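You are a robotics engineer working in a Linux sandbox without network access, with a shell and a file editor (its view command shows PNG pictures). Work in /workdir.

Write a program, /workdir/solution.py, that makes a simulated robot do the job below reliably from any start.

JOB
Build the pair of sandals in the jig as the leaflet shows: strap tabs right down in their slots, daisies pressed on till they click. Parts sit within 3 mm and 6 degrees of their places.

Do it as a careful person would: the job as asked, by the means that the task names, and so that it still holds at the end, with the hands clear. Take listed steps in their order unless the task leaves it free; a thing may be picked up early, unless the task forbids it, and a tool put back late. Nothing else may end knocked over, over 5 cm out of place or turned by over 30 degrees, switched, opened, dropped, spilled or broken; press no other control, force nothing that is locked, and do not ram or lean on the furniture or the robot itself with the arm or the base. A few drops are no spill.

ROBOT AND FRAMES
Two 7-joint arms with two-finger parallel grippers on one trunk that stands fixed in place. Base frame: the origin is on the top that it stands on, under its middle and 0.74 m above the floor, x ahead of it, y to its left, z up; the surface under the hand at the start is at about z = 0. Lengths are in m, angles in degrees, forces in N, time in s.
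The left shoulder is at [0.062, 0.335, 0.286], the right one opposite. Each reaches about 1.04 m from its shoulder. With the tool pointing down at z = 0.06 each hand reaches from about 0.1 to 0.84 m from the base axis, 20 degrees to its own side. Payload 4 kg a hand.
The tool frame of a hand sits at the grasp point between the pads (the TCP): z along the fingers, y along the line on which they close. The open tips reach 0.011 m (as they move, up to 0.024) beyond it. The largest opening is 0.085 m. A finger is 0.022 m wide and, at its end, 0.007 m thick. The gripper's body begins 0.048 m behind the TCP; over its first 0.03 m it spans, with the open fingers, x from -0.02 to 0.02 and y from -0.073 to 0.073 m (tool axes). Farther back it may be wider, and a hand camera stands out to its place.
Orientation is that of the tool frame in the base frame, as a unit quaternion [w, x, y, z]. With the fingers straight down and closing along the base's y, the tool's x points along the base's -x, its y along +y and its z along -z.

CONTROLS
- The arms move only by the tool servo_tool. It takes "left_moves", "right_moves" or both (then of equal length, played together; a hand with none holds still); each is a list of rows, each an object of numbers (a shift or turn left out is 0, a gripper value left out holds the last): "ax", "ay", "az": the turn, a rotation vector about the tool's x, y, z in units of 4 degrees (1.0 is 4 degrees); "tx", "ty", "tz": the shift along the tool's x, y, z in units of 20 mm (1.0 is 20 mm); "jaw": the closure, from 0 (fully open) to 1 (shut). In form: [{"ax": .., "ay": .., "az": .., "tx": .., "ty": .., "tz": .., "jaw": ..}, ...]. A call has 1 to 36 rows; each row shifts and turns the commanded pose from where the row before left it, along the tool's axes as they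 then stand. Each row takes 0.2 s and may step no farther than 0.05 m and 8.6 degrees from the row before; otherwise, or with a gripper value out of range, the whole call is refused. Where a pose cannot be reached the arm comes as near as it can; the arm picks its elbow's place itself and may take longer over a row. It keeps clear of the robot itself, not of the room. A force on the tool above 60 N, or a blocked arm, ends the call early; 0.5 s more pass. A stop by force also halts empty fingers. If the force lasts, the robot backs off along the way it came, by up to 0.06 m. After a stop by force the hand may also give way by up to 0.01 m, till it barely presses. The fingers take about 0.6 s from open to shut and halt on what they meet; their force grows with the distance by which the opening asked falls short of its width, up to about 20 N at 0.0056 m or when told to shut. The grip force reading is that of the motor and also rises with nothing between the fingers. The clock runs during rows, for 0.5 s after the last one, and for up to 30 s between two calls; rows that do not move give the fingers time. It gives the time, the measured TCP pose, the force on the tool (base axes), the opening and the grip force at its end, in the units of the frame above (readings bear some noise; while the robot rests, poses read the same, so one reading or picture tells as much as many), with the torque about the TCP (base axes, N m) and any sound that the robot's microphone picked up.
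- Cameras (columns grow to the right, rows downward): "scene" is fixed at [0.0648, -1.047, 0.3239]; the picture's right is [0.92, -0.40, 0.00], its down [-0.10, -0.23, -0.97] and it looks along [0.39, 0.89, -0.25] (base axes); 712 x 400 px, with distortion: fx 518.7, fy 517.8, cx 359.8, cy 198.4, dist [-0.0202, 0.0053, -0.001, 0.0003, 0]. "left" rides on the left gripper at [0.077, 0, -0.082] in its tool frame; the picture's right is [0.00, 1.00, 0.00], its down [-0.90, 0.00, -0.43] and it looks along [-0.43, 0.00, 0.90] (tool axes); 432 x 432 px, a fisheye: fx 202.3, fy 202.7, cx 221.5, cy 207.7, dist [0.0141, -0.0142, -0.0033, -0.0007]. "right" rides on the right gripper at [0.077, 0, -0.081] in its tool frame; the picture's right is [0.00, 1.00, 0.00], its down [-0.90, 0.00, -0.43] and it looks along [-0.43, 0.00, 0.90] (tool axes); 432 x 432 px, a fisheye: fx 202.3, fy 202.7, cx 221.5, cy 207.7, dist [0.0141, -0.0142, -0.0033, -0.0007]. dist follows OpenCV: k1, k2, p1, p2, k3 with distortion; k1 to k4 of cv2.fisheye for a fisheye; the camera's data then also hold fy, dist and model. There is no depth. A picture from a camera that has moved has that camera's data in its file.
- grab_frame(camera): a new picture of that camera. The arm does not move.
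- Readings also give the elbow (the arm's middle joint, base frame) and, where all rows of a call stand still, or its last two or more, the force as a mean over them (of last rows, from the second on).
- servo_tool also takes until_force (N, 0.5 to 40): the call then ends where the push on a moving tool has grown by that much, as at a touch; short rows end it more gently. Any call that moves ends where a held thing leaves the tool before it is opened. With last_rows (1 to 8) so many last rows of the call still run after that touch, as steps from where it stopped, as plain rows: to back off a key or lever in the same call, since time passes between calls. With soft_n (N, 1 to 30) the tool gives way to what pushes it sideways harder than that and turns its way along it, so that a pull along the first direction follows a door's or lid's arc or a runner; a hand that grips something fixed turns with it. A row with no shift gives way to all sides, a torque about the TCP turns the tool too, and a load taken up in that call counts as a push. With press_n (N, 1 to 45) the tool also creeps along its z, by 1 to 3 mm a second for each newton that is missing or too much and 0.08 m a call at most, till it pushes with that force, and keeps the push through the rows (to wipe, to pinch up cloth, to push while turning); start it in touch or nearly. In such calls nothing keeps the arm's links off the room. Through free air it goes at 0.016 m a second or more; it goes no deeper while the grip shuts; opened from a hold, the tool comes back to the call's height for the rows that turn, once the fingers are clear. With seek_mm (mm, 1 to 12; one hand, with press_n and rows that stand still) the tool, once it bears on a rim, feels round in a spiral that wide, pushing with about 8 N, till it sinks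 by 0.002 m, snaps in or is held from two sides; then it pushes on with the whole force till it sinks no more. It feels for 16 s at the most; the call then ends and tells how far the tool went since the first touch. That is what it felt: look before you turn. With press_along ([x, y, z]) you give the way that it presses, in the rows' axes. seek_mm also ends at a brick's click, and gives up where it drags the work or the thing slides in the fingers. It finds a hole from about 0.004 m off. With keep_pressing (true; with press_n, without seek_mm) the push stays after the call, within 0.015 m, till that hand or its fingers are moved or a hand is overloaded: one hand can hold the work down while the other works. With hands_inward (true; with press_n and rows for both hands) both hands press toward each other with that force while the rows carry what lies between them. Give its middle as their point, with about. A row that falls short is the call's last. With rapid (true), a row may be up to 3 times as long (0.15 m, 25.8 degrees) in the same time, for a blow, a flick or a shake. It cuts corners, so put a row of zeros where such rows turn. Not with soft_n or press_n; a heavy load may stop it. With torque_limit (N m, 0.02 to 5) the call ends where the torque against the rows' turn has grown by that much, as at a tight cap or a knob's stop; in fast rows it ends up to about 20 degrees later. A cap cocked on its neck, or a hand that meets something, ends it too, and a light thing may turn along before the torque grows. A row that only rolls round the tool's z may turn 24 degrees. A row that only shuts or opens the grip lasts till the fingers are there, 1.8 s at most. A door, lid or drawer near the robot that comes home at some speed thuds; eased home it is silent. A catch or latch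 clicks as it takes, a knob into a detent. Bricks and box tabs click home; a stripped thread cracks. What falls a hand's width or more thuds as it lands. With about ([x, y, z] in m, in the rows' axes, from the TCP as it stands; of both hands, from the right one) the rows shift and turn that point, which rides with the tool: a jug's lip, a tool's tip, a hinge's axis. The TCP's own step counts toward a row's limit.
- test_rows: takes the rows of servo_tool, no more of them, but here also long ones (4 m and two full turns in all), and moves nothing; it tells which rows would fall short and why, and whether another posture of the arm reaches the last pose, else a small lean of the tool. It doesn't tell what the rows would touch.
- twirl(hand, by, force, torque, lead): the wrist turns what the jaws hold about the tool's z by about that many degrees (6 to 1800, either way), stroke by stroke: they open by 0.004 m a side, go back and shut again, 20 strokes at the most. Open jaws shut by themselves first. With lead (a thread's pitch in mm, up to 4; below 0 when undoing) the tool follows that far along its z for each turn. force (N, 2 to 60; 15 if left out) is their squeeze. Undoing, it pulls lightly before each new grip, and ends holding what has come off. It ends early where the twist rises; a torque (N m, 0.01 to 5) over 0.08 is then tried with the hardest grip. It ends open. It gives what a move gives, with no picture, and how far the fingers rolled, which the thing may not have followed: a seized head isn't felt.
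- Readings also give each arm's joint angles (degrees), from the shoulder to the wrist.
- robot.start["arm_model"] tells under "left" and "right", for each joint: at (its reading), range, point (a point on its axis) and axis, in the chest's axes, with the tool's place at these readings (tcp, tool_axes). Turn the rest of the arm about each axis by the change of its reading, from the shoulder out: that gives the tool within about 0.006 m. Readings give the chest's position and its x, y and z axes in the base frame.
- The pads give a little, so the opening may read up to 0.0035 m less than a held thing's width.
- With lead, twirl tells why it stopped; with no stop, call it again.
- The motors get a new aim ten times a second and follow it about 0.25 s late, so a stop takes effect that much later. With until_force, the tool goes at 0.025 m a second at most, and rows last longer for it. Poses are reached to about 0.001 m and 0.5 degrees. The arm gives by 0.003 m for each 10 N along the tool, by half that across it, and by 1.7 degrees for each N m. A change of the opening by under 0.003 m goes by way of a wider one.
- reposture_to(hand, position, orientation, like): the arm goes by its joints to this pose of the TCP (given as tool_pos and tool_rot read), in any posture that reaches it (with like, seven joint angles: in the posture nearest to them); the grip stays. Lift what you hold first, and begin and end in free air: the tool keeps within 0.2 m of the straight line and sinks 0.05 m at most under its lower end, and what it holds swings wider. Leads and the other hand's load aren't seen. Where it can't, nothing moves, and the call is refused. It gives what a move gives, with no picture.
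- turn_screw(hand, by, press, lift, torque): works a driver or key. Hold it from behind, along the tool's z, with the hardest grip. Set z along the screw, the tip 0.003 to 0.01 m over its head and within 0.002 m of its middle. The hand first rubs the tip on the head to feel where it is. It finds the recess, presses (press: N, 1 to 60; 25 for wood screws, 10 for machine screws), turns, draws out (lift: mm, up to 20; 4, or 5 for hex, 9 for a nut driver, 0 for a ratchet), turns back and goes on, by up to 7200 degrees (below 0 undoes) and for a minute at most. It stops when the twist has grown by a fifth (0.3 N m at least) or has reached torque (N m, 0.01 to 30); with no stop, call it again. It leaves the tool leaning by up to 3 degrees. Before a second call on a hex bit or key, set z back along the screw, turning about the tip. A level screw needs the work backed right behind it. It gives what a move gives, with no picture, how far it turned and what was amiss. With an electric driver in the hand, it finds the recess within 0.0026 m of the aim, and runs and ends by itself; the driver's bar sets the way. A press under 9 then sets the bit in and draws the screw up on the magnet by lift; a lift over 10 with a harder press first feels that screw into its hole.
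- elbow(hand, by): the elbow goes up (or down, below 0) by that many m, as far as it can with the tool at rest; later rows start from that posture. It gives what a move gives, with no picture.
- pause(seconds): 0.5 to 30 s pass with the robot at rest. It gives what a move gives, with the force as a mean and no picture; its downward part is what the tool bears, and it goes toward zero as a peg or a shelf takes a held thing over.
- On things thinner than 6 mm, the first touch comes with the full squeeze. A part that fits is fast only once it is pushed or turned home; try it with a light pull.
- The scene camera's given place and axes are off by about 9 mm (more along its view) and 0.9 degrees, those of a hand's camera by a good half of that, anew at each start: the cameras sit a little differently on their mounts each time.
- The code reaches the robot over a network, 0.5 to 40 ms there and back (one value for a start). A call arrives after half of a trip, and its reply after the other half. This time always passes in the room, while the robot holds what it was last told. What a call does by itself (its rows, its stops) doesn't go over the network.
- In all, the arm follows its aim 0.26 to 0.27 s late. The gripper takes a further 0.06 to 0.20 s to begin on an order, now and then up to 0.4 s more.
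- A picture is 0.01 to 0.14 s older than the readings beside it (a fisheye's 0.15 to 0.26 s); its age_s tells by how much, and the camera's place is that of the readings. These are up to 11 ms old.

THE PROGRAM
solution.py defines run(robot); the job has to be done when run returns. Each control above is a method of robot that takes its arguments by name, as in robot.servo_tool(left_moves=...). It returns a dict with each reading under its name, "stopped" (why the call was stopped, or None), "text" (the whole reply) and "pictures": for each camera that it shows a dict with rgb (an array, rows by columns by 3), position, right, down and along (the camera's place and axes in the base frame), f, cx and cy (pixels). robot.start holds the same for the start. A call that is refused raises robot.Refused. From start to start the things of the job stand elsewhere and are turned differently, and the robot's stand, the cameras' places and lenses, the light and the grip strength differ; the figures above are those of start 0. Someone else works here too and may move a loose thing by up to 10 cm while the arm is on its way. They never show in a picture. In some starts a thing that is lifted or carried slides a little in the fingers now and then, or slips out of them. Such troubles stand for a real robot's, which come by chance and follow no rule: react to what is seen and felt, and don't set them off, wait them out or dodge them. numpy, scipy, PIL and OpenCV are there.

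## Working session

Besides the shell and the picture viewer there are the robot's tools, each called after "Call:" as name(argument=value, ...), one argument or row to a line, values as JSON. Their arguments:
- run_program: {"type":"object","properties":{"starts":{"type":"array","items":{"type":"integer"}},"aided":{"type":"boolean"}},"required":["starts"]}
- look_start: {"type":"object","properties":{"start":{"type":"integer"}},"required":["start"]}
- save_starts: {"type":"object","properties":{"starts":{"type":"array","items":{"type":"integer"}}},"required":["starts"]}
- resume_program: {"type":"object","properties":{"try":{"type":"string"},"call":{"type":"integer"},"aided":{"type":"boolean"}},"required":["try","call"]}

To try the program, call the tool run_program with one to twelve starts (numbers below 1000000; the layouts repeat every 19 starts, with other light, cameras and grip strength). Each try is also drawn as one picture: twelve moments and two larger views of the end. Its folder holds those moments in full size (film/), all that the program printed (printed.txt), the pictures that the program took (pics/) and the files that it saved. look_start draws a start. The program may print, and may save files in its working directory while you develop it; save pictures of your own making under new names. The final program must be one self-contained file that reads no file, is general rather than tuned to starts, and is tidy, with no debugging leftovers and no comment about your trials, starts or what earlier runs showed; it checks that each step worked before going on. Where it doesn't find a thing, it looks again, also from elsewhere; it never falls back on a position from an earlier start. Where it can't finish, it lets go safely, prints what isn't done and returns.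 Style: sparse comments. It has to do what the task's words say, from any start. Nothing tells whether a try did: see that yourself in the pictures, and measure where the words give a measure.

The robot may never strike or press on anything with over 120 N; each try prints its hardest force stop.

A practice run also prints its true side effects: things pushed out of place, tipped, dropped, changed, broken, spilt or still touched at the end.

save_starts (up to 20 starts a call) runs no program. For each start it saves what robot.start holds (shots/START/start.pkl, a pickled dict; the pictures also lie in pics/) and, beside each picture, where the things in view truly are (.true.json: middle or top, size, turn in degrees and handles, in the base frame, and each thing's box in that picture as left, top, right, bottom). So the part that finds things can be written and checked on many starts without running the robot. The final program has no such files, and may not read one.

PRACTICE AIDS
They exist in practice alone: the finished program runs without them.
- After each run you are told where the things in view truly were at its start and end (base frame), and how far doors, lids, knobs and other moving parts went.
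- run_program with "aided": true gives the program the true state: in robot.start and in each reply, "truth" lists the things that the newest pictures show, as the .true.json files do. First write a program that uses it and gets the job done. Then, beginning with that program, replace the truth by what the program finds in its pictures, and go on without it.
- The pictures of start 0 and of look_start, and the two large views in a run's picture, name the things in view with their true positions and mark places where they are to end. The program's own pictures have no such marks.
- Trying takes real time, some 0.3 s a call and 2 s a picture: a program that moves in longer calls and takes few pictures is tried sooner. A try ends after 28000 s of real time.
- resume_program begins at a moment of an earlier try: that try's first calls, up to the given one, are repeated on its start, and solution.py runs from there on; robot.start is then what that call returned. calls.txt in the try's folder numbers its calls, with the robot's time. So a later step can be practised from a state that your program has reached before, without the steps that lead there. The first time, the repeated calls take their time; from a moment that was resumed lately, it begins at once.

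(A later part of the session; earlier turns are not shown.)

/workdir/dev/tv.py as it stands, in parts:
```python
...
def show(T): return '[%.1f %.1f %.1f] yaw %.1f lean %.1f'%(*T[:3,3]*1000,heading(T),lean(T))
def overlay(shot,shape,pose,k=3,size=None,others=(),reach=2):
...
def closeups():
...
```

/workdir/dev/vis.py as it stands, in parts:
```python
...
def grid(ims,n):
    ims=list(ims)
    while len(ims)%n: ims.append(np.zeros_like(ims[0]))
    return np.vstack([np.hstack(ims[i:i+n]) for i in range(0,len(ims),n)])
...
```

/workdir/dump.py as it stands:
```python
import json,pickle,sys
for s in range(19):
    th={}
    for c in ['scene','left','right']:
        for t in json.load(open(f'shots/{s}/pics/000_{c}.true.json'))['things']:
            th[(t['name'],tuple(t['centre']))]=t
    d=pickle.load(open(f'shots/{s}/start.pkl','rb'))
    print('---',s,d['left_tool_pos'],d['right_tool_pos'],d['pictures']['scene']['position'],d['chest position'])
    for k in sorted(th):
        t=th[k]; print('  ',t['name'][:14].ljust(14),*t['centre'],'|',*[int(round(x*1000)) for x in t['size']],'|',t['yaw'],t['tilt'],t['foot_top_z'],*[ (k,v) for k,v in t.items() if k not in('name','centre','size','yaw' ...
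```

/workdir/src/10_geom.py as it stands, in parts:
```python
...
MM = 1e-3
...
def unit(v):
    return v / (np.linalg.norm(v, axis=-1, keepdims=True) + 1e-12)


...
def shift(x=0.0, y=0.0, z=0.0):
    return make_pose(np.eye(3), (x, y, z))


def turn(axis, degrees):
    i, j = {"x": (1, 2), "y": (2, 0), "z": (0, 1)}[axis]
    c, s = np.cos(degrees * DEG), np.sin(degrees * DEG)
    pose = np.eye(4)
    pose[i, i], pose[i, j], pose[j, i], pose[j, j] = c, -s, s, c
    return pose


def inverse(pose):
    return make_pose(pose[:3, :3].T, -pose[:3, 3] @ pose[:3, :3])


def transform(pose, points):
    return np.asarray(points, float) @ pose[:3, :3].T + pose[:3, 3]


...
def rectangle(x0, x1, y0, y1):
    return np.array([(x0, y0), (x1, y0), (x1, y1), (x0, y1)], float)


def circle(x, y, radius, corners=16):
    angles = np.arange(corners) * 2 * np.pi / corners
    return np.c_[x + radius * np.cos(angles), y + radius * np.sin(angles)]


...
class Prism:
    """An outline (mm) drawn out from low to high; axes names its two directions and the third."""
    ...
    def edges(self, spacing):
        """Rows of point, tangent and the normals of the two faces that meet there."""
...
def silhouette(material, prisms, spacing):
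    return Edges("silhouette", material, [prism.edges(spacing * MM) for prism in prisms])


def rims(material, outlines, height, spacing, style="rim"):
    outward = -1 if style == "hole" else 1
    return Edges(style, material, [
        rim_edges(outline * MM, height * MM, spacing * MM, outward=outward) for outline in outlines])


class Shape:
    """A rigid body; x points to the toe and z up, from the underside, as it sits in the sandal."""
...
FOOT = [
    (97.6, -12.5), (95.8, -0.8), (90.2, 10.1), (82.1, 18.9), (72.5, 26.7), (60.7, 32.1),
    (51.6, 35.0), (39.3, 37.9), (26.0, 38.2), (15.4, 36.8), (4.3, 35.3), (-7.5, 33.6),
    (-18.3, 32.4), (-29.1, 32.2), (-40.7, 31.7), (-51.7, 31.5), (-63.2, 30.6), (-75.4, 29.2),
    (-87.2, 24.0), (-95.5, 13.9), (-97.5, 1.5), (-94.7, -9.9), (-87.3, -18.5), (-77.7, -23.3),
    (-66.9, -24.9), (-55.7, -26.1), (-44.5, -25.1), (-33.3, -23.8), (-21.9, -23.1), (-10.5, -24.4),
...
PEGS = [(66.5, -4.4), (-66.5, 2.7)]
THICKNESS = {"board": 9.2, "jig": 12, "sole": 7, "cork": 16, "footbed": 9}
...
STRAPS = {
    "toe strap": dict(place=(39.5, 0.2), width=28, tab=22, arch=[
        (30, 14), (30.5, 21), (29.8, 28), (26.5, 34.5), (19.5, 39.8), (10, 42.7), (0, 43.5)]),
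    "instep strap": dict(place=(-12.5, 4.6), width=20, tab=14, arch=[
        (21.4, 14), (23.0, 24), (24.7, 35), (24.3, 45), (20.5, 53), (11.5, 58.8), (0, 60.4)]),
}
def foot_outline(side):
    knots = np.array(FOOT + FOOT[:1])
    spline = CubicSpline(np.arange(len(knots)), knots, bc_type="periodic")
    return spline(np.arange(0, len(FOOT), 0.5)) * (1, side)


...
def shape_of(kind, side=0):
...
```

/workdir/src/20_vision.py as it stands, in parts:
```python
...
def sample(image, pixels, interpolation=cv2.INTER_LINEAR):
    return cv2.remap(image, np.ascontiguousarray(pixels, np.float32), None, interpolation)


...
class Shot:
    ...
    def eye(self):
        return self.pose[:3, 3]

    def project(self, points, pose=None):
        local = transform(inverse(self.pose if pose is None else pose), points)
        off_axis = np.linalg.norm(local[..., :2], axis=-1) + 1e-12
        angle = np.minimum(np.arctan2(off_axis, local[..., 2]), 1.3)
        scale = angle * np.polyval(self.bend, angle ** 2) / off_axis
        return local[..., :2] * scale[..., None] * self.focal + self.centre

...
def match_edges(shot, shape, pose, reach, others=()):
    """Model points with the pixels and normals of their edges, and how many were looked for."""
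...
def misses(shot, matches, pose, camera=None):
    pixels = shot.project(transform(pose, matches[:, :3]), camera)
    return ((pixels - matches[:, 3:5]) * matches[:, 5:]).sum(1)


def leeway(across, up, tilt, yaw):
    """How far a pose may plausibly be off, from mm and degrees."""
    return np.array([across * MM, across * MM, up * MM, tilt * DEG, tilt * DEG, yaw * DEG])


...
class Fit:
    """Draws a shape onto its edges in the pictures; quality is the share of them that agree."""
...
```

```bash
cd /workdir && cat dev/base0.py dev/kin0.py dev/e4.py dev/vis.py; python3 dump.py | head -60
```

```text
import numpy as np, cv2, pickle, time
from scipy.spatial.transform import Rotation as Rot

def qmat(q): return Rot.from_quat([q[1],q[2],q[3],q[0]]).as_matrix()
def mquat(R):
    q=Rot.from_matrix(R).as_quat(); return [float(q[3]),float(q[0]),float(q[1]),float(q[2])]
def rz(a): return Rot.from_euler('z',a,degrees=True).as_matrix()
def ry(a): return Rot.from_euler('y',a,degrees=True).as_matrix()
def rx(a): return Rot.from_euler('x',a,degrees=True).as_matrix()
DOWN=np.diag([-1.,1,-1])
class Bot:
    def __init__(s,robot):
        s.r=robot; s.last=robot.start; s.n=0; s.log=[]
    def pose(s,h): return np.array(s.last[h+'_tool_pos']),qmat(s.last[h+'_tool_rot'])
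    def rows(s,p0,R0,p1,R1,step=0.04,turn=8.0):
        rv=Rot.from_matrix(R0.T@R1).as_rotvec()
        n=int(max(1,np.ceil(np.linalg.norm(p1-p0)/step),np.ceil(np.degrees(np.linalg.norm(rv))/turn)))
        out=[];R=R0
        for i in range(n):
            t=R.T@((p1-p0)/n)/0.02; a=np.degrees(rv)/n/4
            out.append(dict(tx=float(t[0]),ty=float(t[1]),tz=float(t[2]),ax=float(a[0]),ay=float(a[1]),az=float(a[2])))
            R=R@Rot.from_rotvec(rv/n).as_matrix()
        return out
    def servo(s,h,rows,**k):
        for i in range(0,len(rows),36):
            s.last=s.r.servo_tool(**{h+'_moves':rows[i:i+36]},**k)
            if s.last['stopped']: print('STOP',s.last['stopped']); break
        return s.last
    def go(s,h,p,R=None,jaw=None,step=0.04,turn=8.0,**k):
        p0,R0=s.pose(h); p=np.array(p,float)
        if R is None: R=R0
        rows=s.rows(p0,R0,p,R,step,turn)
        if jaw is not None: rows[0]['jaw']=jaw
        s.servo(h,rows,**k)
        p2,R2=s.pose(h)
        if np.linalg.norm(p2-p)>0.006: print('go',h,np.round(p,4),'err',np.round((p2-p)*1000,1),np.round(np.degrees(Rot.from_matrix(R2@R.T).as_rotvec()),2),'F',s.last[h+'_wrist_force'],'w',s.last[h+'_gripper_width'],s.last[h+'_joint angles'],s.last['clock'])
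        return s.last
    def jump(s,h,p,R,like=None):
        k={} if like is None else {'like':like}
        s.last=s.r.reposture_to(hand=h,position=[float(x) for x in p],orientation=mquat(R),**k)
    def jaw(s,h,j):
        s.servo(h,[{'jaw':j}]); print('jaw',j,s.last[h+'_gripper_width'],s.last[h+'_finger_force'])
    def snap(s,h,name):
        r=s.r.grab_frame(camera=h); p=dict(r['pictures'][h])
        if h!='scene':
            p['tool']=s.pose(h); p['width']=s.last[h+'_gripper_width']
        p['truth']=r.get('truth'); p['hand']=h
        pickle.dump(p,open(name+'.pkl','wb'))
        return p

class Chain:
    def __init__(s,m,chest):
        s.at=np.array(m['at']); s.lim=np.array(m['range']); s.pt=np.array(m['point'])+chest; s.ax=np.array(m['axis'])
        s.ax/=np.linalg.norm(s.ax,axis=1)[:,None]
        s.tcp=np.array(m['tcp'])+chest; s.R=np.array(m['tool_axes']).T
    def fk(s,q):
        R=np.eye(3);t=np.zeros(3);P=[];A=[]
        Rs=Rot.from_rotvec(s.ax*np.radians(q-s.at)[:,None]).as_matrix()
        for i in range(7):
            P.append(R@s.pt[i]+t);A.append(R@s.ax[i])
            t=t+R@(s.pt[i]-Rs[i]@s.pt[i]);R=R@Rs[i]
        return R@s.tcp+t,R@s.R,np.array(P),np.array(A)
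    def ik(s,p,R,q3=0.0):
        az=np.degrees(np.arctan2(*(p-R[:,2]*0.31-s.pt[0])[1::-1]))
        q=np.array([az*s.ax[0,2],25,q3,95,0,60,0.]); free=[0,1,3,4,5,6]
        _,R0,_,A=s.fk(q)
        q[6]=np.degrees(Rot.from_matrix(R@R0.T).as_rotvec()@A[6])
        for _ in range(40):
            p0,R0,P,A=s.fk(q)
            e=np.r_[p-p0,0.3*Rot.from_matrix(R@R0.T).as_rotvec()]
            if np.linalg.norm(e)<1e-4: 
                return (q+180)%360-180
            J=np.hstack([np.cross(A,p0-P),0.3*A]).T[:,free]
            d=np.degrees(np.linalg.solve(J.T@J+1e-5*np.eye(6),J.T@e))
            q[free]+=d*min(1,25/np.abs(d).max())
        return None
OUT=np.diag([1.,-1,-1])
CAM=np.array([0.077,0,-0.082])
def tool(yaw,pitch=0,roll=0): return rz(yaw)@OUT@ry(pitch)@rx(roll)
def chains(robot): return {h:Chain(robot.start['arm_model'][h],np.array(robot.start['chest position'])) for h in ('left','right')}
def home(b,C):
    for h,sg in (('left',1),('right',-1)):
        p,R=b.pose(h)
        b.go(h,[0.40,p[1],0.36])
        p=np.array([0.38,0.33*sg,0.3]);R=tool(0)
        b.jump(h,p,R,[float(x) for x in C[h].ik(p,R)])
def run(robot):
    b=Bot(robot); C=chains(robot)
    pickle.dump(robot.start,open('start.pkl','wb'))
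    T=robot.start['truth']; T=T['things'] if isinstance(T,dict) else T
    j=np.array([t['centre'] for t in T if t['name']=='sandal jig'][0])
    home(b,C)
    def view(h,name,c,yaw,pitch=0,roll=0):
        R=tool(yaw,pitch,roll); p=np.array(c)-R@CAM
        p0,R0=b.pose(h)
        b.servo(h,b.rows(p0,R0,p,R,0.045,8.4)+[{}]*2); b.snap(h,name)
        print(name,b.last[h+'_joint angles'],file=log)
    log=open('j.txt','w')
    for h,sg in (('left',1),('right',-1)):
        az=np.degrees(np.arctan2(j[1]-0.33*sg,j[0]-0.06))
        for i,(d,z,yaw,pi) in enumerate([(0.04,0.17,-75*sg,0),(0.11,0.19,0,-20),(0.04,0.16,85*sg,0),(0.08,0.38,40*sg,0)]):
            view(h,f'jig_{h}{i}',j*[1,1,0]+rz(az+yaw)@[d,0,z],az+yaw,pi)
        view(h,f'sur_{h}0',[0.56,j[1]+sg*0.38,0.37],0)
        view(h,f'sur_{h}1',[0.35,j[1]+sg*0.36,0.37],0)
        if h=='left': b.go(h,[0.3,0.4,0.3])
    log.close()
import numpy as np, cv2, pickle, json
from scipy.spatial.transform import Rotation as Rot
def load(f): return pickle.load(open(f,'rb'))
def camR(p):
    R=np.array([p['right'],p['down'],p['along']],float).T
    u,_,vt=np.linalg.svd(R); return u@vt
def project(p,P):
    c=(np.asarray(P,float)-p['position'])@camR(p)
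    x,y,z=c[...,0],c[...,1],c[...,2]; d=p['dist']
    if p['model']=='fisheye':
        r=np.hypot(x,y)+1e-12; t=np.arctan2(r,z); t=np.minimum(t,1.45); t2=t*t
        td=t*(1+t2*(d[0]+t2*(d[1]+t2*(d[2]+t2*d[3])))); x=x*td/r;y=y*td/r
    else:
        x=x/z;y=y/z;r2=x*x+y*y;k=1+r2*(d[0]+r2*(d[1]+r2*d[4]))
        x,y=x*k+2*d[2]*x*y+d[3]*(r2+2*x*x),y*k+d[2]*(r2+2*y*y)+2*d[3]*x*y
    return np.stack([p['f']*x+p['cx'],p['fy']*y+p['cy']],-1)
def rays(p,uv):
    uv=np.asarray(uv,float); x=(uv[...,0]-p['cx'])/p['f'];y=(uv[...,1]-p['cy'])/p['fy'];d=p['dist']
    td=np.hypot(x,y)+1e-12;t=td.copy()
    for _ in range(10):
        t2=t*t;t=td/(1+t2*(d[0]+t2*(d[1]+t2*(d[2]+t2*d[3]))))
    return np.stack([np.sin(t)*x/td,np.sin(t)*y/td,np.cos(t)],-1)@camR(p).T
def plane(p,o,eu,ev,w,h,interp=cv2.INTER_CUBIC):
    u,v=np.meshgrid(np.arange(w),np.arange(h))
    P=np.array(o)+u[...,None]*np.array(eu)+v[...,None]*np.array(ev)
    m=project(p,P).astype(np.float32)
    return cv2.remap(np.ascontiguousarray(p['rgb'][...,::-1]),m[...,0],m[...,1],interp)
def grid(ims,n):
    ims=list(ims)
    while len(ims)%n: ims.append(np.zeros_like(ims[0]))
    return np.vstack([np.hstack(ims[i:i+n]) for i in range(0,len(ims),n)])
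def bgr(p,k=1): return cv2.resize(np.ascontiguousarray(p['rgb'][...,::-1]),None,fx=k,fy=k,interpolation=cv2.INTER_CUBIC)
def fix(p,c):
    R=camR(p); q=dict(p); q['position']=p['position']+R@c[:3]; R=R@Rot.from_rotvec(c[3:6]).as_matrix()
    q['right'],q['down'],q['along']=R.T
    return q
def l4(n):
    C=pickle.load(open('/workdir/dev/cal0.pkl','rb')); p=load('/workdir/runs/004_start0/'+n+'.pkl'); return fix(p,C[p['hand']])
def ruler(im,x0,y0,k,step=10,sy=-1):
    im=im.copy(); h,w=im.shape[:2]
    for x in range(int(np.ceil(x0/step))*step,int(x0+w/k),step):
        u=int(round((x-x0)*k)); im[::6,u:u+1]=(0,255,0); cv2.putText(im,str(x),(u+2,12),0,0.4,(0,255,255))
    for y in range(-1000,1000,step):
        v=int(round((y-y0)*k*sy))
        if 0<=v<h: im[v,::6]=(0,255,0); cv2.putText(im,str(y),(2,v-2),0,0.4,(0,255,255))
    return im
def lr(run,n):
    C=load('/workdir/dev/cals.pkl'); p=load(f'/workdir/runs/{run}/{n}.pkl'); return fix(p,C[run,p['hand']])
def l4(n): return lr('004_start0',n)
def l5(n): return lr('005_start4',n)
def rz(a): return Rot.from_euler('z',a,degrees=True).as_matrix()
def sheet(p,o,eu,ev,u0,u1,v0,v1,k,step=10,gain=1):
    eu=np.array(eu,float);ev=np.array(ev,float)
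    im=plane(p,np.array(o)+(eu*u0+ev*v1)*1e-3,eu*1e-3/k,-ev*1e-3/k,int((u1-u0)*k),int((v1-v0)*k))
    return ruler((im*float(gain)).clip(0,255).astype(np.uint8),u0,v1,k,step)
--- 0 [0.3757, 0.0201, 0.2545] [0.439, -0.3204, 0.2867] [ 0.0648 -1.047   0.3239] [-0.0002, -0.0, 0.2858]
   daisy          0.447 -0.056 0.014 | 28 28 10 | -49.0 0 [0.009, 0.02]
   daisy          0.456 0.169 0.014 | 28 28 10 | 64.0 0 [0.009, 0.02]
   instep strap   0.525 -0.489 0.01 | 53 20 62 | 110.0 90 [0.0, 0.02]
   instep strap   0.541 0.153 0.031 | 53 20 62 | 75.0 0 [0.0, 0.062]
   left cork plat 0.294 0.074 0.017 | 76 195 16 | -90.0 0 [0.009, 0.025]
   left footbed   0.28 0.338 0.014 | 76 195 9 | -91.0 0 [0.009, 0.018]
   left rubber so 0.28 0.228 0.023 | 76 195 28 | 98.0 0 [0.009, 0.038]
   right cork pla 0.303 -0.553 0.017 | 76 195 16 | -99.0 0 [0.009, 0.025]
   right footbed  0.223 -0.402 0.014 | 76 195 9 | -89.0 0 [0.009, 0.018]
   right rubber s 0.294 -0.294 0.023 | 76 195 28 | -90.0 0 [0.009, 0.038]
   sandal board   0.324 -0.11 0.013 | 900 325 25 | -90.0 0 [0.0, 0.025]
   sandal jig     0.286 -0.11 0.019 | 230 230 20 | -90.0 0 [0.009, 0.029]
   sandal leaflet 0.594 -0.11 0.133 | 420 193 265 | -90.0 0 [0.0, 0.265]
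   toe strap      0.455 -0.378 0.035 | 64 28 51 | 142.0 3 [0.009, 0.062]
   toe strap      0.521 0.297 0.026 | 64 28 51 | 75.0 0 [0.0, 0.051]
--- 1 [0.4277, 0.1687, 0.3305] [0.4715, -0.2704, 0.2498] [-0.36   -1.1317  0.4864] [-0.0001, -0.0, 0.2858]
   daisy          0.515 0.027 0.014 | 28 28 10 | -111.0 0 [0.009, 0.02]
   daisy          0.619 -0.279 0.005 | 28 28 10 | -74.0 0 [0.0, 0.011]
   instep strap   0.594 -0.386 0.031 | 53 20 62 | -47.0 0 [0.0, 0.062]
   instep strap   0.656 0.222 0.031 | 53 20 62 | 168.0 178 [-0.001, 0.062]
   left cork plat 0.344 0.174 0.017 | 76 195 16 | -90.0 0 [0.009, 0.025]
   left footbed   0.336 0.436 0.014 | 76 195 9 | 71.0 0 [0.009, 0.018]
   left rubber so 0.344 0.279 0.023 | 76 195 28 | -90.0 0 [0.009, 0.038]
   right cork pla 0.311 -0.463 0.017 | 76 195 16 | -135.0 7 [-0.003, 0.036]
   right footbed  0.344 -0.299 0.014 | 76 195 9 | -90.0 0 [0.009, 0.018]
   right rubber s 0.344 -0.194 0.023 | 76 195 28 | -90.0 0 [0.009, 0.038]
   sandal board   0.374 -0.01 0.013 | 900 325 25 | -90.0 0 [0.0, 0.025]
   sandal jig     0.336 -0.01 0.019 | 230 230 20 | -90.0 0 [0.009, 0.029]
   sandal leaflet 0.644 -0.01 0.133 | 420 193 265 | -90.0 0 [0.0, 0.265]
   toe strap      0.509 -0.23 0.037 | 64 28 51 | -90.0 0 [0.011, 0.062]
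   toe strap      0.601 0.358 0.026 | 64 28 51 | 94.0 0 [0.0, 0.051]
--- 2 [0.5416, 0.0451, 0.3074] [0.4491, -0.4433, 0.3553] [-0.0228 -1.0364  0.5056] [0.0, 0.0001, 0.2858]
   daisy          0.426 -0.324 0.014 | 28 28 10 | 89.0 0 [0.009, 0.02]
   daisy          0.461 -0.043 0.014 | 28 28 10 | 140.0 0 [0.009, 0.02]
   instep strap   0.366 -0.432 0.04 | 53 20 62 | 162.0 0 [0.009, 0.071]
   instep strap   0.459 0.11 0.042 | 53 20 62 | -90.0 0 [0.011, 0.073]
   left cork plat 0.294 0.074 0.017 | 76 195 16 | -90.0 0 [0.009, 0.025]
   left footbed   0.27 0.333 0.014 | 76 195 9 | 109.0 0 [0.009, 0.018]
   left rubber so 0.294 0.179 0.023 | 76 195 28 | -90.0 0 [0.009, 0.038]
   right cork pla 0.388 -0.57 0.016 | 76 195 16 | -73.0 9 [-0.002, 0.033]
   right footbed  0.224 -0.398 0.014 | 76 195 9 | 89.0 0 [0.009, 0.018]
   right rubber s 0.294 -0.294 0.023 | 76 195 28 | -90.0 0 [0.009, 0.038]
   sandal board   0.324 -0.11 0.013 | 900 325 25 | -90.0 0 [0.0, 0.025]
   sandal jig     0.286 -0.11 0.019 | 230 230 20 | -90.0 0 [0.009, 0.029]
   sandal leaflet 0.594 -0.11 0.133 | 420 193 265 | -90.0 0 [0.0, 0.265]
   toe strap      0.511 -0.369 0.03 | 64 28 51 | -136.0 9 [0.0, 0.06]
   toe strap      0.511 0.262 0.026 | 64 28 51 | 78.0 0 [0.0, 0.051]
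--- 3 [0.4518, 0.0855, 0.3401] [0.465, -0.3476, 0.3043] [-0.0716 -0.9156  0.5419] [-0.0001, -0.0, 0.2857]
   daisy          0.579 0.248 0.005 | 28 28 10 | -158.0 0 [0.0, 0.011]
   daisy          0.683 -0.388 0.005 | 28 28 10 | -159.0 0 [0.0, 0.011]
   instep strap   0.488 0.202 0.04 | 53 20 62 | -130.0 0 [0.009, 0.071]
   instep strap   0.572 -0.428 0.01 | 53 20 62 | -91.0 90 [0.0, 0.02]
   left cork plat 0.344 0.124 0.017 | 76 195 16 | -90.0 0 [0.009, 0.025]
   left footbed   0.352 0.414 0.012 | 76 195 9 | -28.0 5 [-0.002, 0.025]
   left rubber so 0.344 0.229 0.023 | 76 195 28 | -90.0 0 [0.009, 0.038]
   right cork pla 0.394 -0.519 0.016 | 76 195 16 | -26.0 5 [-0.001, 0.034]
   right footbed  0.248 -0.408 0.014 | 76 195 9 | -3.0 0 [0.009, 0.018]
   right rubber s 0.344 -0.244 0.023 | 76 195 28 | -90.0 0 [0.009, 0.038]
   sandal board   0.374 -0.06 0.013 | 900 325 25 | -90.0 0 [0.0, 0.025]Traceback (most recent call last):
  File "/workdir/dump.py", line 10, in <module>
    t=th[k]; print('  ',t['name'][:14].ljust(14),*t['centre'],'|',*[int(round(x*1000)) for x in t['size']],'|',t['yaw'],t['tilt'],t['foot_top_z'],*[ (k,v) for k,v in t.items() if k not in('name','centre','size','yaw','tilt','foot_top_z','box')])
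             ~~~~~^^^^^^^^^^^^^^^^^^^^^^^^^^^^^^^^^^^^^^^^^^^^^^^^^^^^^^^^^^^^^^^^^^^^^^^^^^^^^^^^^^^^^^^^^^^^^^^^^^^^^^^^^^^^^^^^^^^^^^^^^^^^^^^^^^^^^^^^^^^^^^^^^^^^^^^^^^^^^^^^^^^^^^^^^^^^^^^^^^^^^^^^^^^^^^^^^^^^^^^^^^^^^^^^^^^^^^^^^^^^^^^^^^^
BrokenPipeError: [Errno 32] Broken pipe
```

View /workdir/start0/pics/000_scene.png

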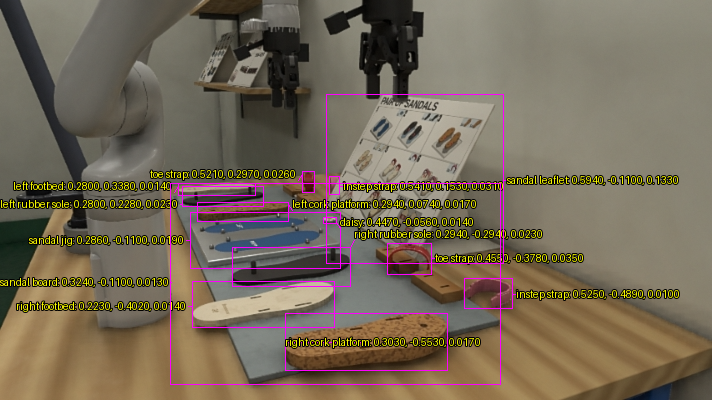

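```bash
cd /workdir && ls runs/004_start0/*.pkl runs/005_start4/*.pkl | xargs -n1 basename | tr '\n' ' '; python3 dump.py 2>/dev/null | grep -A16 -e '--- 4 '; ls /tmp/*.py 2>/dev/null; history | tail -1
```

```text
daisy0.pkl daisy1.pkl inst0.pkl inst1.pkl inst2.pkl jig_left0.pkl jig_left1.pkl jig_left2.pkl jig_left3.pkl jig_left4.pkl jig_left5.pkl jig_left6.pkl jig_left7.pkl jig_right0.pkl jig_right1.pkl jig_right2.pkl jig_right3.pkl jig_right4.pkl jig_right5.pkl jig_right6.pkl jig_right7.pkl lbed0.pkl lbed1.pkl lbed2.pkl lbed4.pkl lbed5.pkl lbed6.pkl lying0.pkl lying1.pkl lying2.pkl lying3.pkl rcork0.pkl rcork1.pkl rcork2.pkl rcork4.pkl rcork5.pkl rcork6.pkl rsole0.pkl rsole1.pkl rsole2.pkl rsole3.pkl rsole4.pkl rsole5.pkl rsole6.pkl toe0.pkl toe1.pkl toe2.pkl toe3.pkl toe4.pkl toe5.pkl g_back0.25.pkl g_back0.5.pkl g_back0.75.pkl g_back0.pkl g_back1.pkl g_own0.25.pkl g_own0.5.pkl g_own0.75.pkl g_own0.pkl g_own1.pkl g_side.pkl g_side1.pkl jig_left0.pkl jig_left1.pkl jig_left2.pkl jig_left3.pkl jig_right0.pkl jig_right1.pkl jig_right2.pkl jig_right3.pkl lying0.pkl lying1.pkl lying2.pkl lying3.pkl wall0.pkl wall1.pkl --- 4 [0.4474, 0.1061, 0.2662] [0.5062, -0.3136, 0.2757] [0.0725 0.966  0.4265] [0.0001, 0.0001, 0.2858]
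   daisy          0.407 -0.387 0.014 | 28 28 10 | -68.0 0 [0.009, 0.02]
   daisy          0.608 0.247 0.005 | 28 28 10 | 0.0 0 [0.0, 0.011]
   instep strap   0.474 0.197 0.04 | 53 20 62 | -82.0 0 [0.009, 0.071]
   instep strap   0.567 -0.409 0.031 | 53 20 62 | -164.0 0 [0.0, 0.062]
   left cork plat 0.344 0.174 0.017 | 76 195 16 | -90.0 0 [0.009, 0.025]
   left footbed   0.37 0.474 0.011 | 76 195 9 | -32.0 4 [-0.002, 0.023]
   left rubber so 0.344 0.279 0.023 | 76 195 28 | -90.0 0 [0.009, 0.038]
   right cork pla 0.257 -0.439 0.017 | 76 195 16 | -117.0 0 [0.009, 0.025]
   right footbed  0.344 -0.299 0.014 | 76 195 9 | -90.0 0 [0.009, 0.018]
   right rubber s 0.344 -0.194 0.023 | 76 195 28 | -90.0 0 [0.009, 0.038]
   sandal board   0.374 -0.01 0.013 | 900 325 25 | -90.0 0 [0.0, 0.025]
   sandal jig     0.336 -0.01 0.019 | 230 230 20 | -90.0 0 [0.009, 0.029]
   sandal leaflet 0.644 -0.01 0.133 | 420 193 265 | -90.0 0 [0.0, 0.265]
   toe strap      0.509 -0.23 0.037 | 64 28 51 | -90.0 0 [0.011, 0.062]
   toe strap      0.66 0.342 0.014 | 64 28 51 | -71.0 90 [0.0, 0.028]
--- 5 [0.5433, 0.0036, 0.3453] [0.4095, -0.3576, 0.3342] [ 0.059  -1.0972  0.3656] [-0.0001, -0.0001, 0.2859]
/tmp/a.py
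/tmp/b.py
/tmp/k.py
```

```bash
cd /workdir && cat /tmp/a.py; cat /tmp/b.py | head -40
```

```text
import sys;sys.path.insert(0,'dev')
from tv import *
t=time.time();S=closeups();print(time.time()-t)
cases=[('sole',-1,0,['rsole0','rsole1','rsole2'],shift(.294,-.294,.009)),
('sole',-1,0,['rsole4','rsole5','rsole6'],shift(.264,-.29,.009)@turn('z',5)),
('cork',-1,0,['rcork4','rcork0','rcork1','rcork2','rcork5','rcork6'],shift(.303,-.553,.009)@turn('z',-9)),
('footbed',1,0,['lbed4','lbed0','lbed1','lbed2','lbed5','lbed6'],shift(.28,.338,.009)@turn('z',-1)),
('instep strap',0,0,['lying2','lying0','lying1','lying3'],shift(.525,-.489,.01)@turn('z',20)@turn('y',90)@shift(z=-.031)),
('toe strap',0,0,['toe2','toe0','toe1','toe3','toe4','toe5'],shift(.521,.297,0)@turn('z',-15)),
('toe strap',0,4,['lying2','lying0','lying1','lying3'],shift(.66,.342,.014)@turn('z',199)@turn('y',90)@shift(z=-.0255)),
('daisy',0,0,['daisy1','daisy0','jig_right6','jig_right3'],shift(.447,-.056,.009)@turn('z',-4))]
ims=[]
for kind,side,st,names,T in cases:
    sh=shape_of(kind,side); shots=[S[st,n] for n in names]; t=time.time(); f=Fit(sh,shots,T)
    print(kind,show(f.pose),'q %.2f'%f.quality,f.count,'%.2fs'%(time.time()-t))
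    for s in shots:
        g=Fit(sh,[s],f.pose,reaches=(3,2)); print('    ',difference(g.pose,f.pose)*[1e3,1e3,1e3,57,57,57],'%.2f'%g.quality)
    ims.append(overlay(shots[0],sh,f.pose,{'sole':1.6,'cork':1.6,'footbed':1.6,'daisy':6}.get(kind,3.4),(440,400)))
cv2.imwrite('v/a.png',grid(ims,4))
import sys;sys.path.insert(0,'dev')
from vis import *
C=load('dev/cals.pkl')['004_start0','right']
V=[fix(load(f'runs/003_start0/leaf_{n}.pkl'),C) for n in ('all','01','11','21')]
best=[]
for ang in np.arange(25,42,1.):
  for x0 in np.arange(0.490,0.506,0.002):
    up=np.array([np.sin(np.radians(ang)),0,np.cos(np.radians(ang))])
    f=lambda p,a,b:cv2.GaussianBlur(plane(p,np.array([x0,-0.04,0])+up*a,[0,-1e-3,0],up*1e-3,140,b).mean(2),(0,0),1).ravel()
    best.append((np.corrcoef(f(V[0],.19,110),f(V[1],.19,110))[0,1]+np.corrcoef(f(V[0],.01,80),f(V[3],.01,80))[0,1],ang,x0))
print(sorted(best)[-3:]); _,ang,x0=max(best); up=np.array([np.sin(np.radians(ang)),0,np.cos(np.radians(ang))])
a=sheet(V[0],[x0,-0.11,0],[0,-1,0],up,-230,230,-20,340,1.7,20)
b=[sheet(l4(n),[0.294,-0.294,z],[1,0,0],[0,1,0],-110,110,-45,45,3.4,10,2) for n,z in (('rsole4',0.0153),('rsole1',0.0153))]
cv2.imwrite('v/a.png',np.hstack([a,np.vstack(b)]))
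```

```bash
cd /workdir && cat > /tmp/a.py <<'E'
import sys;sys.path.insert(0,'dev')
from tv import *
S=closeups()
cases=[('instep strap',0,0,['lying2','lying0','lying1','lying3'],shift(.525,-.489,.01)@turn('z',20)@turn('y',90)@shift(z=-.031)),
('toe strap',0,4,['lying2','lying0','lying1','lying3'],shift(.66,.342,.014)@turn('z',199)@turn('y',90)@shift(z=-.0255))]
ims=[]
for kind,side,st,names,T in cases:
    sh=shape_of(kind,side); shots=[S[st,n] for n in names]; f=Fit(sh,shots,T)
    for s in shots: ims.append(overlay(s,sh,f.pose,3.6,(440,440))); print(np.linalg.norm(s.eye-transform(f.pose,sh.middle)))
cv2.imwrite('v/a.png',grid(ims,4))
E
python3 /tmp/a.py
```

```text
left [289.4 -110.2 9.2] yaw -0.0 lean 0.0 0.95 [-2.16  1.47 -3.35 -8.96  5.71  3.92] [ 76.72  -0.25 -81.48]
right [288.7 -109.6 9.3] yaw 0.1 lean 0.0 0.94 [-4.8   5.26 -6.63  9.89 -2.4   3.58] [ 76.88   0.07 -81.82]
left [339.5 -9.7 8.9] yaw 0.0 lean 0.0 0.95 [ 1.81  2.47 -7.47  2.46 10.45  1.81] [ 76.45  -0.02 -81.16]
right [338.5 -9.5 9.3] yaw 0.1 lean 0.0 0.93 [-0.4   0.74  7.53  2.16  7.15  0.74] [ 77.53   0.12 -81.97]
0.13562379848370307
0.17075319287222943
0.10754027646913927
0.1470700468195929
0.12427278589763772
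0.15454462833893037
0.12355533963774804
0.1162902355864259
```

View /workdir/v/a.png

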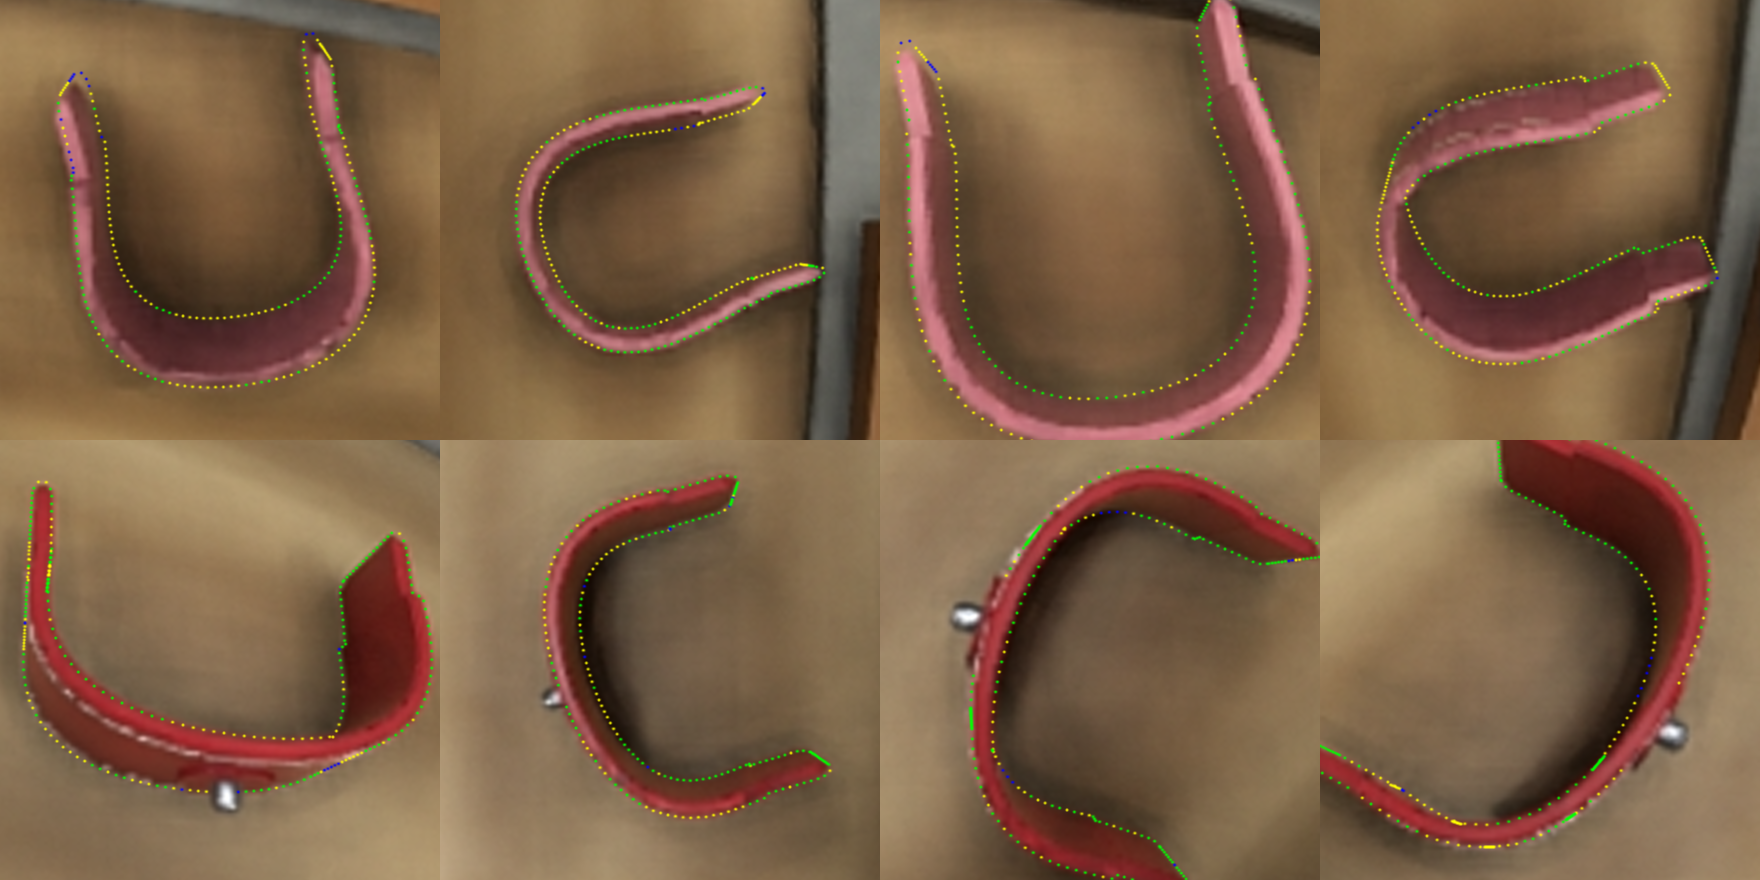

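```bash
cd /workdir && cat > /tmp/a.py <<'E'
import sys;sys.path.insert(0,'dev')
from tv import *
S=closeups()
def build(kind,p):
    half=np.array(STRAPS[kind]['arch'],float)
    k=np.vstack([half,half[-2::-1]*(-1,1)]); t=unit(np.gradient(k,axis=0))[:7]; n=t[:,::-1]*(1,-1); n[0]=(1,0)
    half=half+n*p[:7,None]; th,tt,wd,tw,tl,y0,z0=p[7:]
    half[0,1]=tl
    knots = np.vstack([half, half[-2::-1] * (-1, 1)])
    way = np.r_[0, np.cumsum(np.linalg.norm(np.diff(knots, axis=0), axis=1))]
    spline, steps = CubicSpline(way, knots), np.linspace(0, way[-1], 33)
    across = th/2 * unit(spline(steps, 1))[:, ::-1] * (1, -1)
    band = np.vstack([spline(steps) + across, (spline(steps) - across)[::-1]])
    prisms = [Prism(band, -wd / 2, wd / 2, "yzx")]
    tab = np.array([(-tt/2, tl), (-tt/2, z0+2), (-0.5, z0), (0.5, z0), (tt/2, z0+2), (tt/2, tl)])
    for leg in (1, -1):
        prisms.append(Prism(tab + (leg * y0, 0), -tw / 2, tw / 2, "yzx"))
    return Shape(prisms,[silhouette("strap", prisms, 1.5)],spacing=30),half
sets={'instep strap':[(0,['lying2','lying0','lying1','lying3'],shift(.525,-.489,.01)@turn('z',20)@turn('y',90)@shift(z=-.031)),(0,['inst0','inst1','inst2'],shift(.541,.153,0)@turn('z',-15))],
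'toe strap':[(0,['toe2','toe0','toe1','toe3','toe4','toe5'],shift(.521,.297,0)@turn('z',-15)),(4,['lying2','lying0','lying1','lying3'],shift(.66,.342,.014)@turn('z',199)@turn('y',90)@shift(z=-.0255))]}
kind=sys.argv[1]+' strap'; st=STRAPS[kind]
p=np.r_[np.zeros(7),2.6,3,st['width'],st['tab'],14,st['arch'][0][0],0]
poses=[T for _,_,T in sets[kind]]; SP=leeway(5,0.3,0.5,5)
def score(p,refit=False):
    sh,_=build(kind,p); q=0
    for i,(s,names,T) in enumerate(sets[kind]):
        shots=[S[s,n] for n in names]
        f=Fit(sh,shots,T,SP) if refit else Fit(sh,shots,poses[i],leeway(1,0.05,0.1,1),reaches=(2,))
        if refit: poses[i]=f.pose; print(show(f.pose),'%.3f'%f.quality)
        q+=f.quality
    return q
best=score(p,True)
for step in (0.4,0.3,0.3,0.2,0.2):
    for i in range(len(p)):
        d=np.eye(len(p))[i]*step*(2 if i in (9,10,11) else 1); a,b,c=score(p-d),score(p),score(p+d)
        p=p+d*np.clip((c-a)/2/max(2*b-a-c,1e-3),-1,1)
    score(p,True); print(p)
print(build(kind,p)[1])
E
(python3 /tmp/a.py toe | tail -14 > /tmp/o1 &  python3 /tmp/a.py instep | tail -14 > /tmp/o2; wait; cat /tmp/o1 /tmp/o2)
```

```text
[ 0.4   0.    0.07 -0.21  0.04 -0.07  0.32  2.29  3.07 27.66 21.44 14.22 30.02 -0.01]
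[521.2 297.0 0.3] yaw -15.4 lean 0.1 0.739
[685.0 350.5 13.9] yaw -161.3 lean 90.2 0.718
[ 0.41  0.02  0.05 -0.24 -0.03 -0.04  0.3   2.28  3.1  27.65 21.19 14.16 30.01  0.01]
[521.2 297.0 0.3] yaw -15.4 lean 0.1 0.737
[684.9 350.5 14.0] yaw -161.3 lean 90.2 0.724
[ 0.39 -0.03  0.02 -0.27 -0.03 -0.07  0.3   2.28  3.15 27.67 21.28 14.1  30.01 -0.09]
[[30.39 14.1 ]
 [30.47 21.  ]
 [29.82 28.01]
 [26.3  34.32]
 [19.49 39.78]
 [ 9.99 42.63]
 [ 0.   43.8 ]]
[ 0.38  0.17  0.29 -0.39 -0.78 -0.69 -0.23  2.25  2.64 19.49 13.81 13.54 21.65  1.  ]
[495.5 -499.1 10.2] yaw 20.1 lean 89.8 0.737
[540.9 152.7 0.0] yaw -15.0 lean 0.0 0.215
[ 0.38  0.24  0.49 -0.42 -0.84 -0.69 -0.26  2.23  2.63 19.43 14.05 13.49 21.63  0.8 ]
[495.4 -499.1 10.2] yaw 20.1 lean 89.8 0.751
[540.9 152.8 0.0] yaw -15.1 lean 0.0 0.213
[ 0.39  0.23  0.32 -0.39 -1.01 -0.54 -0.3   2.23  2.54 19.53 13.97 13.89 21.65  0.7 ]
[[21.79 13.89]
 [23.23 23.96]
 [25.01 34.98]
 [23.92 44.91]
 [19.76 52.32]
 [11.32 58.29]
 [ 0.   60.1 ]]
```

```bash
cd /workdir && cat > /tmp/b.py <<'E'
import sys;sys.path.insert(0,'dev')
from tv import *
S=closeups()
cases=[('instep strap',0,0,['inst0','inst1','inst2'],shift(.541,.153,0)@turn('z',-15)),
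('toe strap',0,0,['toe2','toe0','toe1','toe3','toe4'],shift(.521,.297,0)@turn('z',-15))]
ims=[]
for kind,side,st,names,T in cases:
    sh=shape_of(kind,side); shots=[S[st,n] for n in names]
    for s in shots: ims.append(overlay(s,sh,T,2.8,(400,400))); print(np.linalg.norm(s.eye-transform(T,sh.middle)))
cv2.imwrite('v/a.png',grid(ims,4))
E
python3 /tmp/b.py
```

```text
left [289.4 -110.2 9.2] yaw -0.0 lean 0.0 0.95 [-2.16  1.47 -3.35 -8.96  5.71  3.92] [ 76.72  -0.25 -81.48]
right [288.7 -109.6 9.3] yaw 0.1 lean 0.0 0.94 [-4.8   5.26 -6.63  9.89 -2.4   3.58] [ 76.88   0.07 -81.82]
left [339.5 -9.7 8.9] yaw 0.0 lean 0.0 0.95 [ 1.81  2.47 -7.47  2.46 10.45  1.81] [ 76.45  -0.02 -81.16]
right [338.5 -9.5 9.3] yaw 0.1 lean 0.0 0.93 [-0.4   0.74  7.53  2.16  7.15  0.74] [ 77.53   0.12 -81.97]
0.1852662851817953
0.15438773823789995
0.13697768222592993
0.13595964365696014
0.1402448946471718
0.12758756755976822
0.13748159848629185
0.13123368487168274
```

View /workdir/v/a.png

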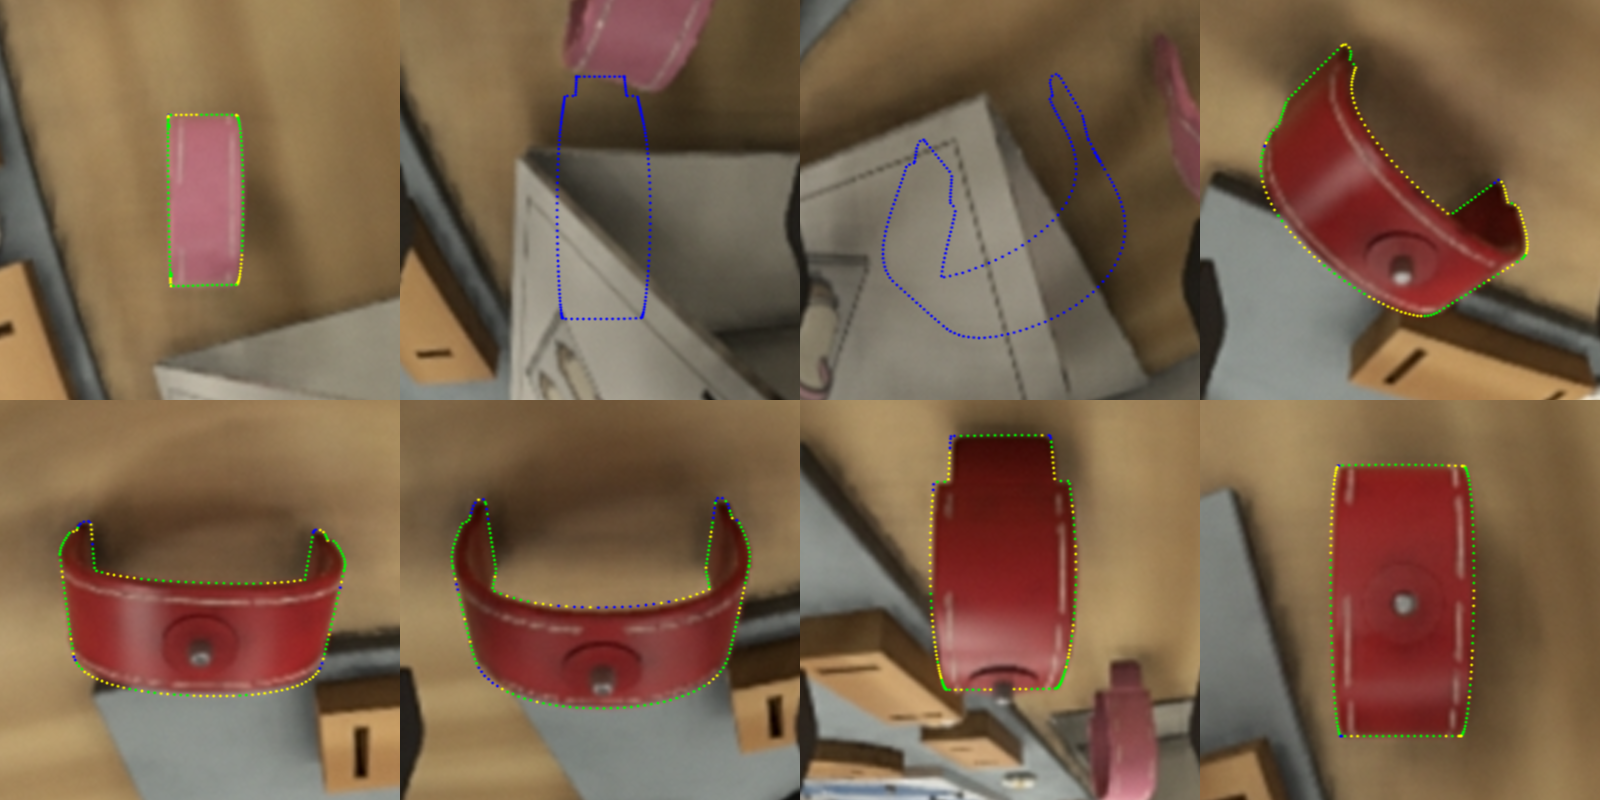

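```bash
cd /workdir && cat > /tmp/b.py <<'E'
import sys;sys.path.insert(0,'dev')
from tv import *
S=closeups()
cases=[
('cork',-1,0,['rcork4','rcork0','rcork1','rcork2','rcork5','rcork6'],shift(.303,-.553,.009)@turn('z',-9)),
('footbed',1,0,['lbed4','lbed0','lbed1','lbed2','lbed5','lbed6'],shift(.28,.338,.009)@turn('z',-1))]
ims=[]
for kind,side,st,names,T in cases:
    sh=shape_of(kind,side); shots=[S[st,n] for n in names]
    out=Shape(sh.prisms,sh.edges[:1]); f=Fit(out,shots,T); print(kind,show(f.pose),f.quality)
    K=np.array(FOOT)*(1,side)*MM; acc=[[] for _ in K]
    for s in shots:
        m,_=match_edges(s,out,f.pose,2); e=misses(s,m,f.pose); d=np.linalg.norm(transform(f.pose,m[:,:3])-s.eye,axis=1)
        for i,v in zip(cKDTree(K).query(m[:,:2])[1],-e*d/202*1e3): acc[i].append(v)
    print(np.array([np.median(a) if a else 9 for a in acc]))
    top=THICKNESS[kind]
    holes = [circle(x, y * side, 4.4) for x, y in PEGS] if kind == "cork" else []
    for strap, leg in product(STRAPS.values(), (1, -1)):
        x, y = strap["place"][0], side * strap["place"][1] + leg * strap["arch"][0][0]
        half = strap["tab"] / 2 + 0.5
        holes.append(rectangle(x - half, x + half, y - 2, y + 2))
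    for h in holes:
        hs=Shape(sh.prisms,[rims(kind,[h],top,0.5,'hole')]); g=Fit(hs,shots,f.pose,leeway(5,0.001,0.001,0.001),reaches=(4,3,2))
        print(h.mean(0)+(inverse(f.pose)@g.pose)[:2,3]*1e3,'%.2f'%g.quality)
    for s in shots[:2]:
        u,v=np.meshgrid(np.arange(-100,100,0.25),np.arange(45,-45,-0.25)); P=transform(f.pose,np.stack([u,v,u*0+top],-1)*MM)
        im=sample(s.rgb,s.project(P),cv2.INTER_CUBIC)[...,::-1].clip(0,255).astype(np.uint8).copy()
        for h in holes+[foot_outline(side)]: cv2.polylines(im,[(np.c_[h[:,0]+100,45-h[:,1]]*4*8).astype(np.int32)],True,(0,255,0),1,cv2.LINE_AA,3)
        ims.append(im)
cv2.imwrite('v/a.png',grid(ims,2))
shots=[S[0,n] for n in ['daisy1','daisy0','jig_right6','jig_right3']]
sh=shape_of('daisy')
for e in sh.edges:
    x=Shape(sh.prisms,[e]); f=Fit(x,shots,shift(.447,-.056,.009)@turn('z',-4),leeway(5,5,0.01,20)); print(show(f.pose),f.quality,[float('%.2f'%np.median(misses(s,match_edges(s,x,f.pose,2)[0],f.pose))) for s in shots])
E
python3 /tmp/b.py
```

```text
left [289.4 -110.2 9.2] yaw -0.0 lean 0.0 0.95 [-2.16  1.47 -3.35 -8.96  5.71  3.92] [ 76.72  -0.25 -81.48]
right [288.7 -109.6 9.3] yaw 0.1 lean 0.0 0.94 [-4.8   5.26 -6.63  9.89 -2.4   3.58] [ 76.88   0.07 -81.82]
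left [339.5 -9.7 8.9] yaw 0.0 lean 0.0 0.95 [ 1.81  2.47 -7.47  2.46 10.45  1.81] [ 76.45  -0.02 -81.16]
right [338.5 -9.5 9.3] yaw 0.1 lean 0.0 0.93 [-0.4   0.74  7.53  2.16  7.15  0.74] [ 77.53   0.12 -81.97]
cork [302.9 -553.1 9.1] yaw -9.2 lean 0.3 0.764287050990141
[-0.02 -0.07 -0.15 -0.09 -0.24 -0.08 -0.19 -0.22 -0.28 -0.35 -0.4  -0.33 -0.32 -0.24 -0.43 -0.41  0.11 -0.11 -0.64  0.1   0.19  0.04 -0.41 -0.18  0.28 -0.25 -0.12 -0.17
 -0.32 -0.62 -0.16 -0.14 -0.14 -0.37 -0.03 -0.09  0.05 -0.17 -0.04  0.01]
[68.09  4.52] 0.86
[-64.99  -2.63] 0.87
[40.06 29.73] 0.87
[ 39.95 -30.25] 0.82
[-11.82  17.12] 0.83
[-11.91 -25.85] 0.82
footbed [280.3 338.2 8.9] yaw -1.4 lean 0.0 0.9389303357421502
[ 0.1   0.02 -0.05  0.01 -0.17  0.05  0.01 -0.06 -0.03 -0.13 -0.12 -0.17 -0.12 -0.08 -0.16 -0.28  0.05  0.05 -0.07 -0.07  0.16 -0.02 -0.11  0.01  0.25 -0.29 -0.25 -0.2
 -0.24 -0.2  -0.1  -0.14 -0.04 -0.12 -0.11 -0.05  0.04 -0.08 -0.04 -0.04]
[39.99 30.26] 0.91
[ 39.93 -29.75] 0.90
[-12.04  25.96] 0.93
[-12.15 -17.02] 0.89
[446.7 -56.1 10.3] yaw -5.1 lean 0.0 0.641304938606551 [-0.23, 0.25, -0.22, -0.39]
[447.1 -56.1 9.5] yaw -1.6 lean 0.0 0.8013738061565819 [-0.25, -0.25, -1.02, nan]
numpy/_core/fromnumeric.py:3860: RuntimeWarning: Mean of empty slice.
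  return _methods._mean(a, axis=axis, dtype=dtype,
numpy/_core/_methods.py:144: RuntimeWarning: invalid value encountered in scalar divide
  ret = ret.dtype.type(ret / rcount)
```

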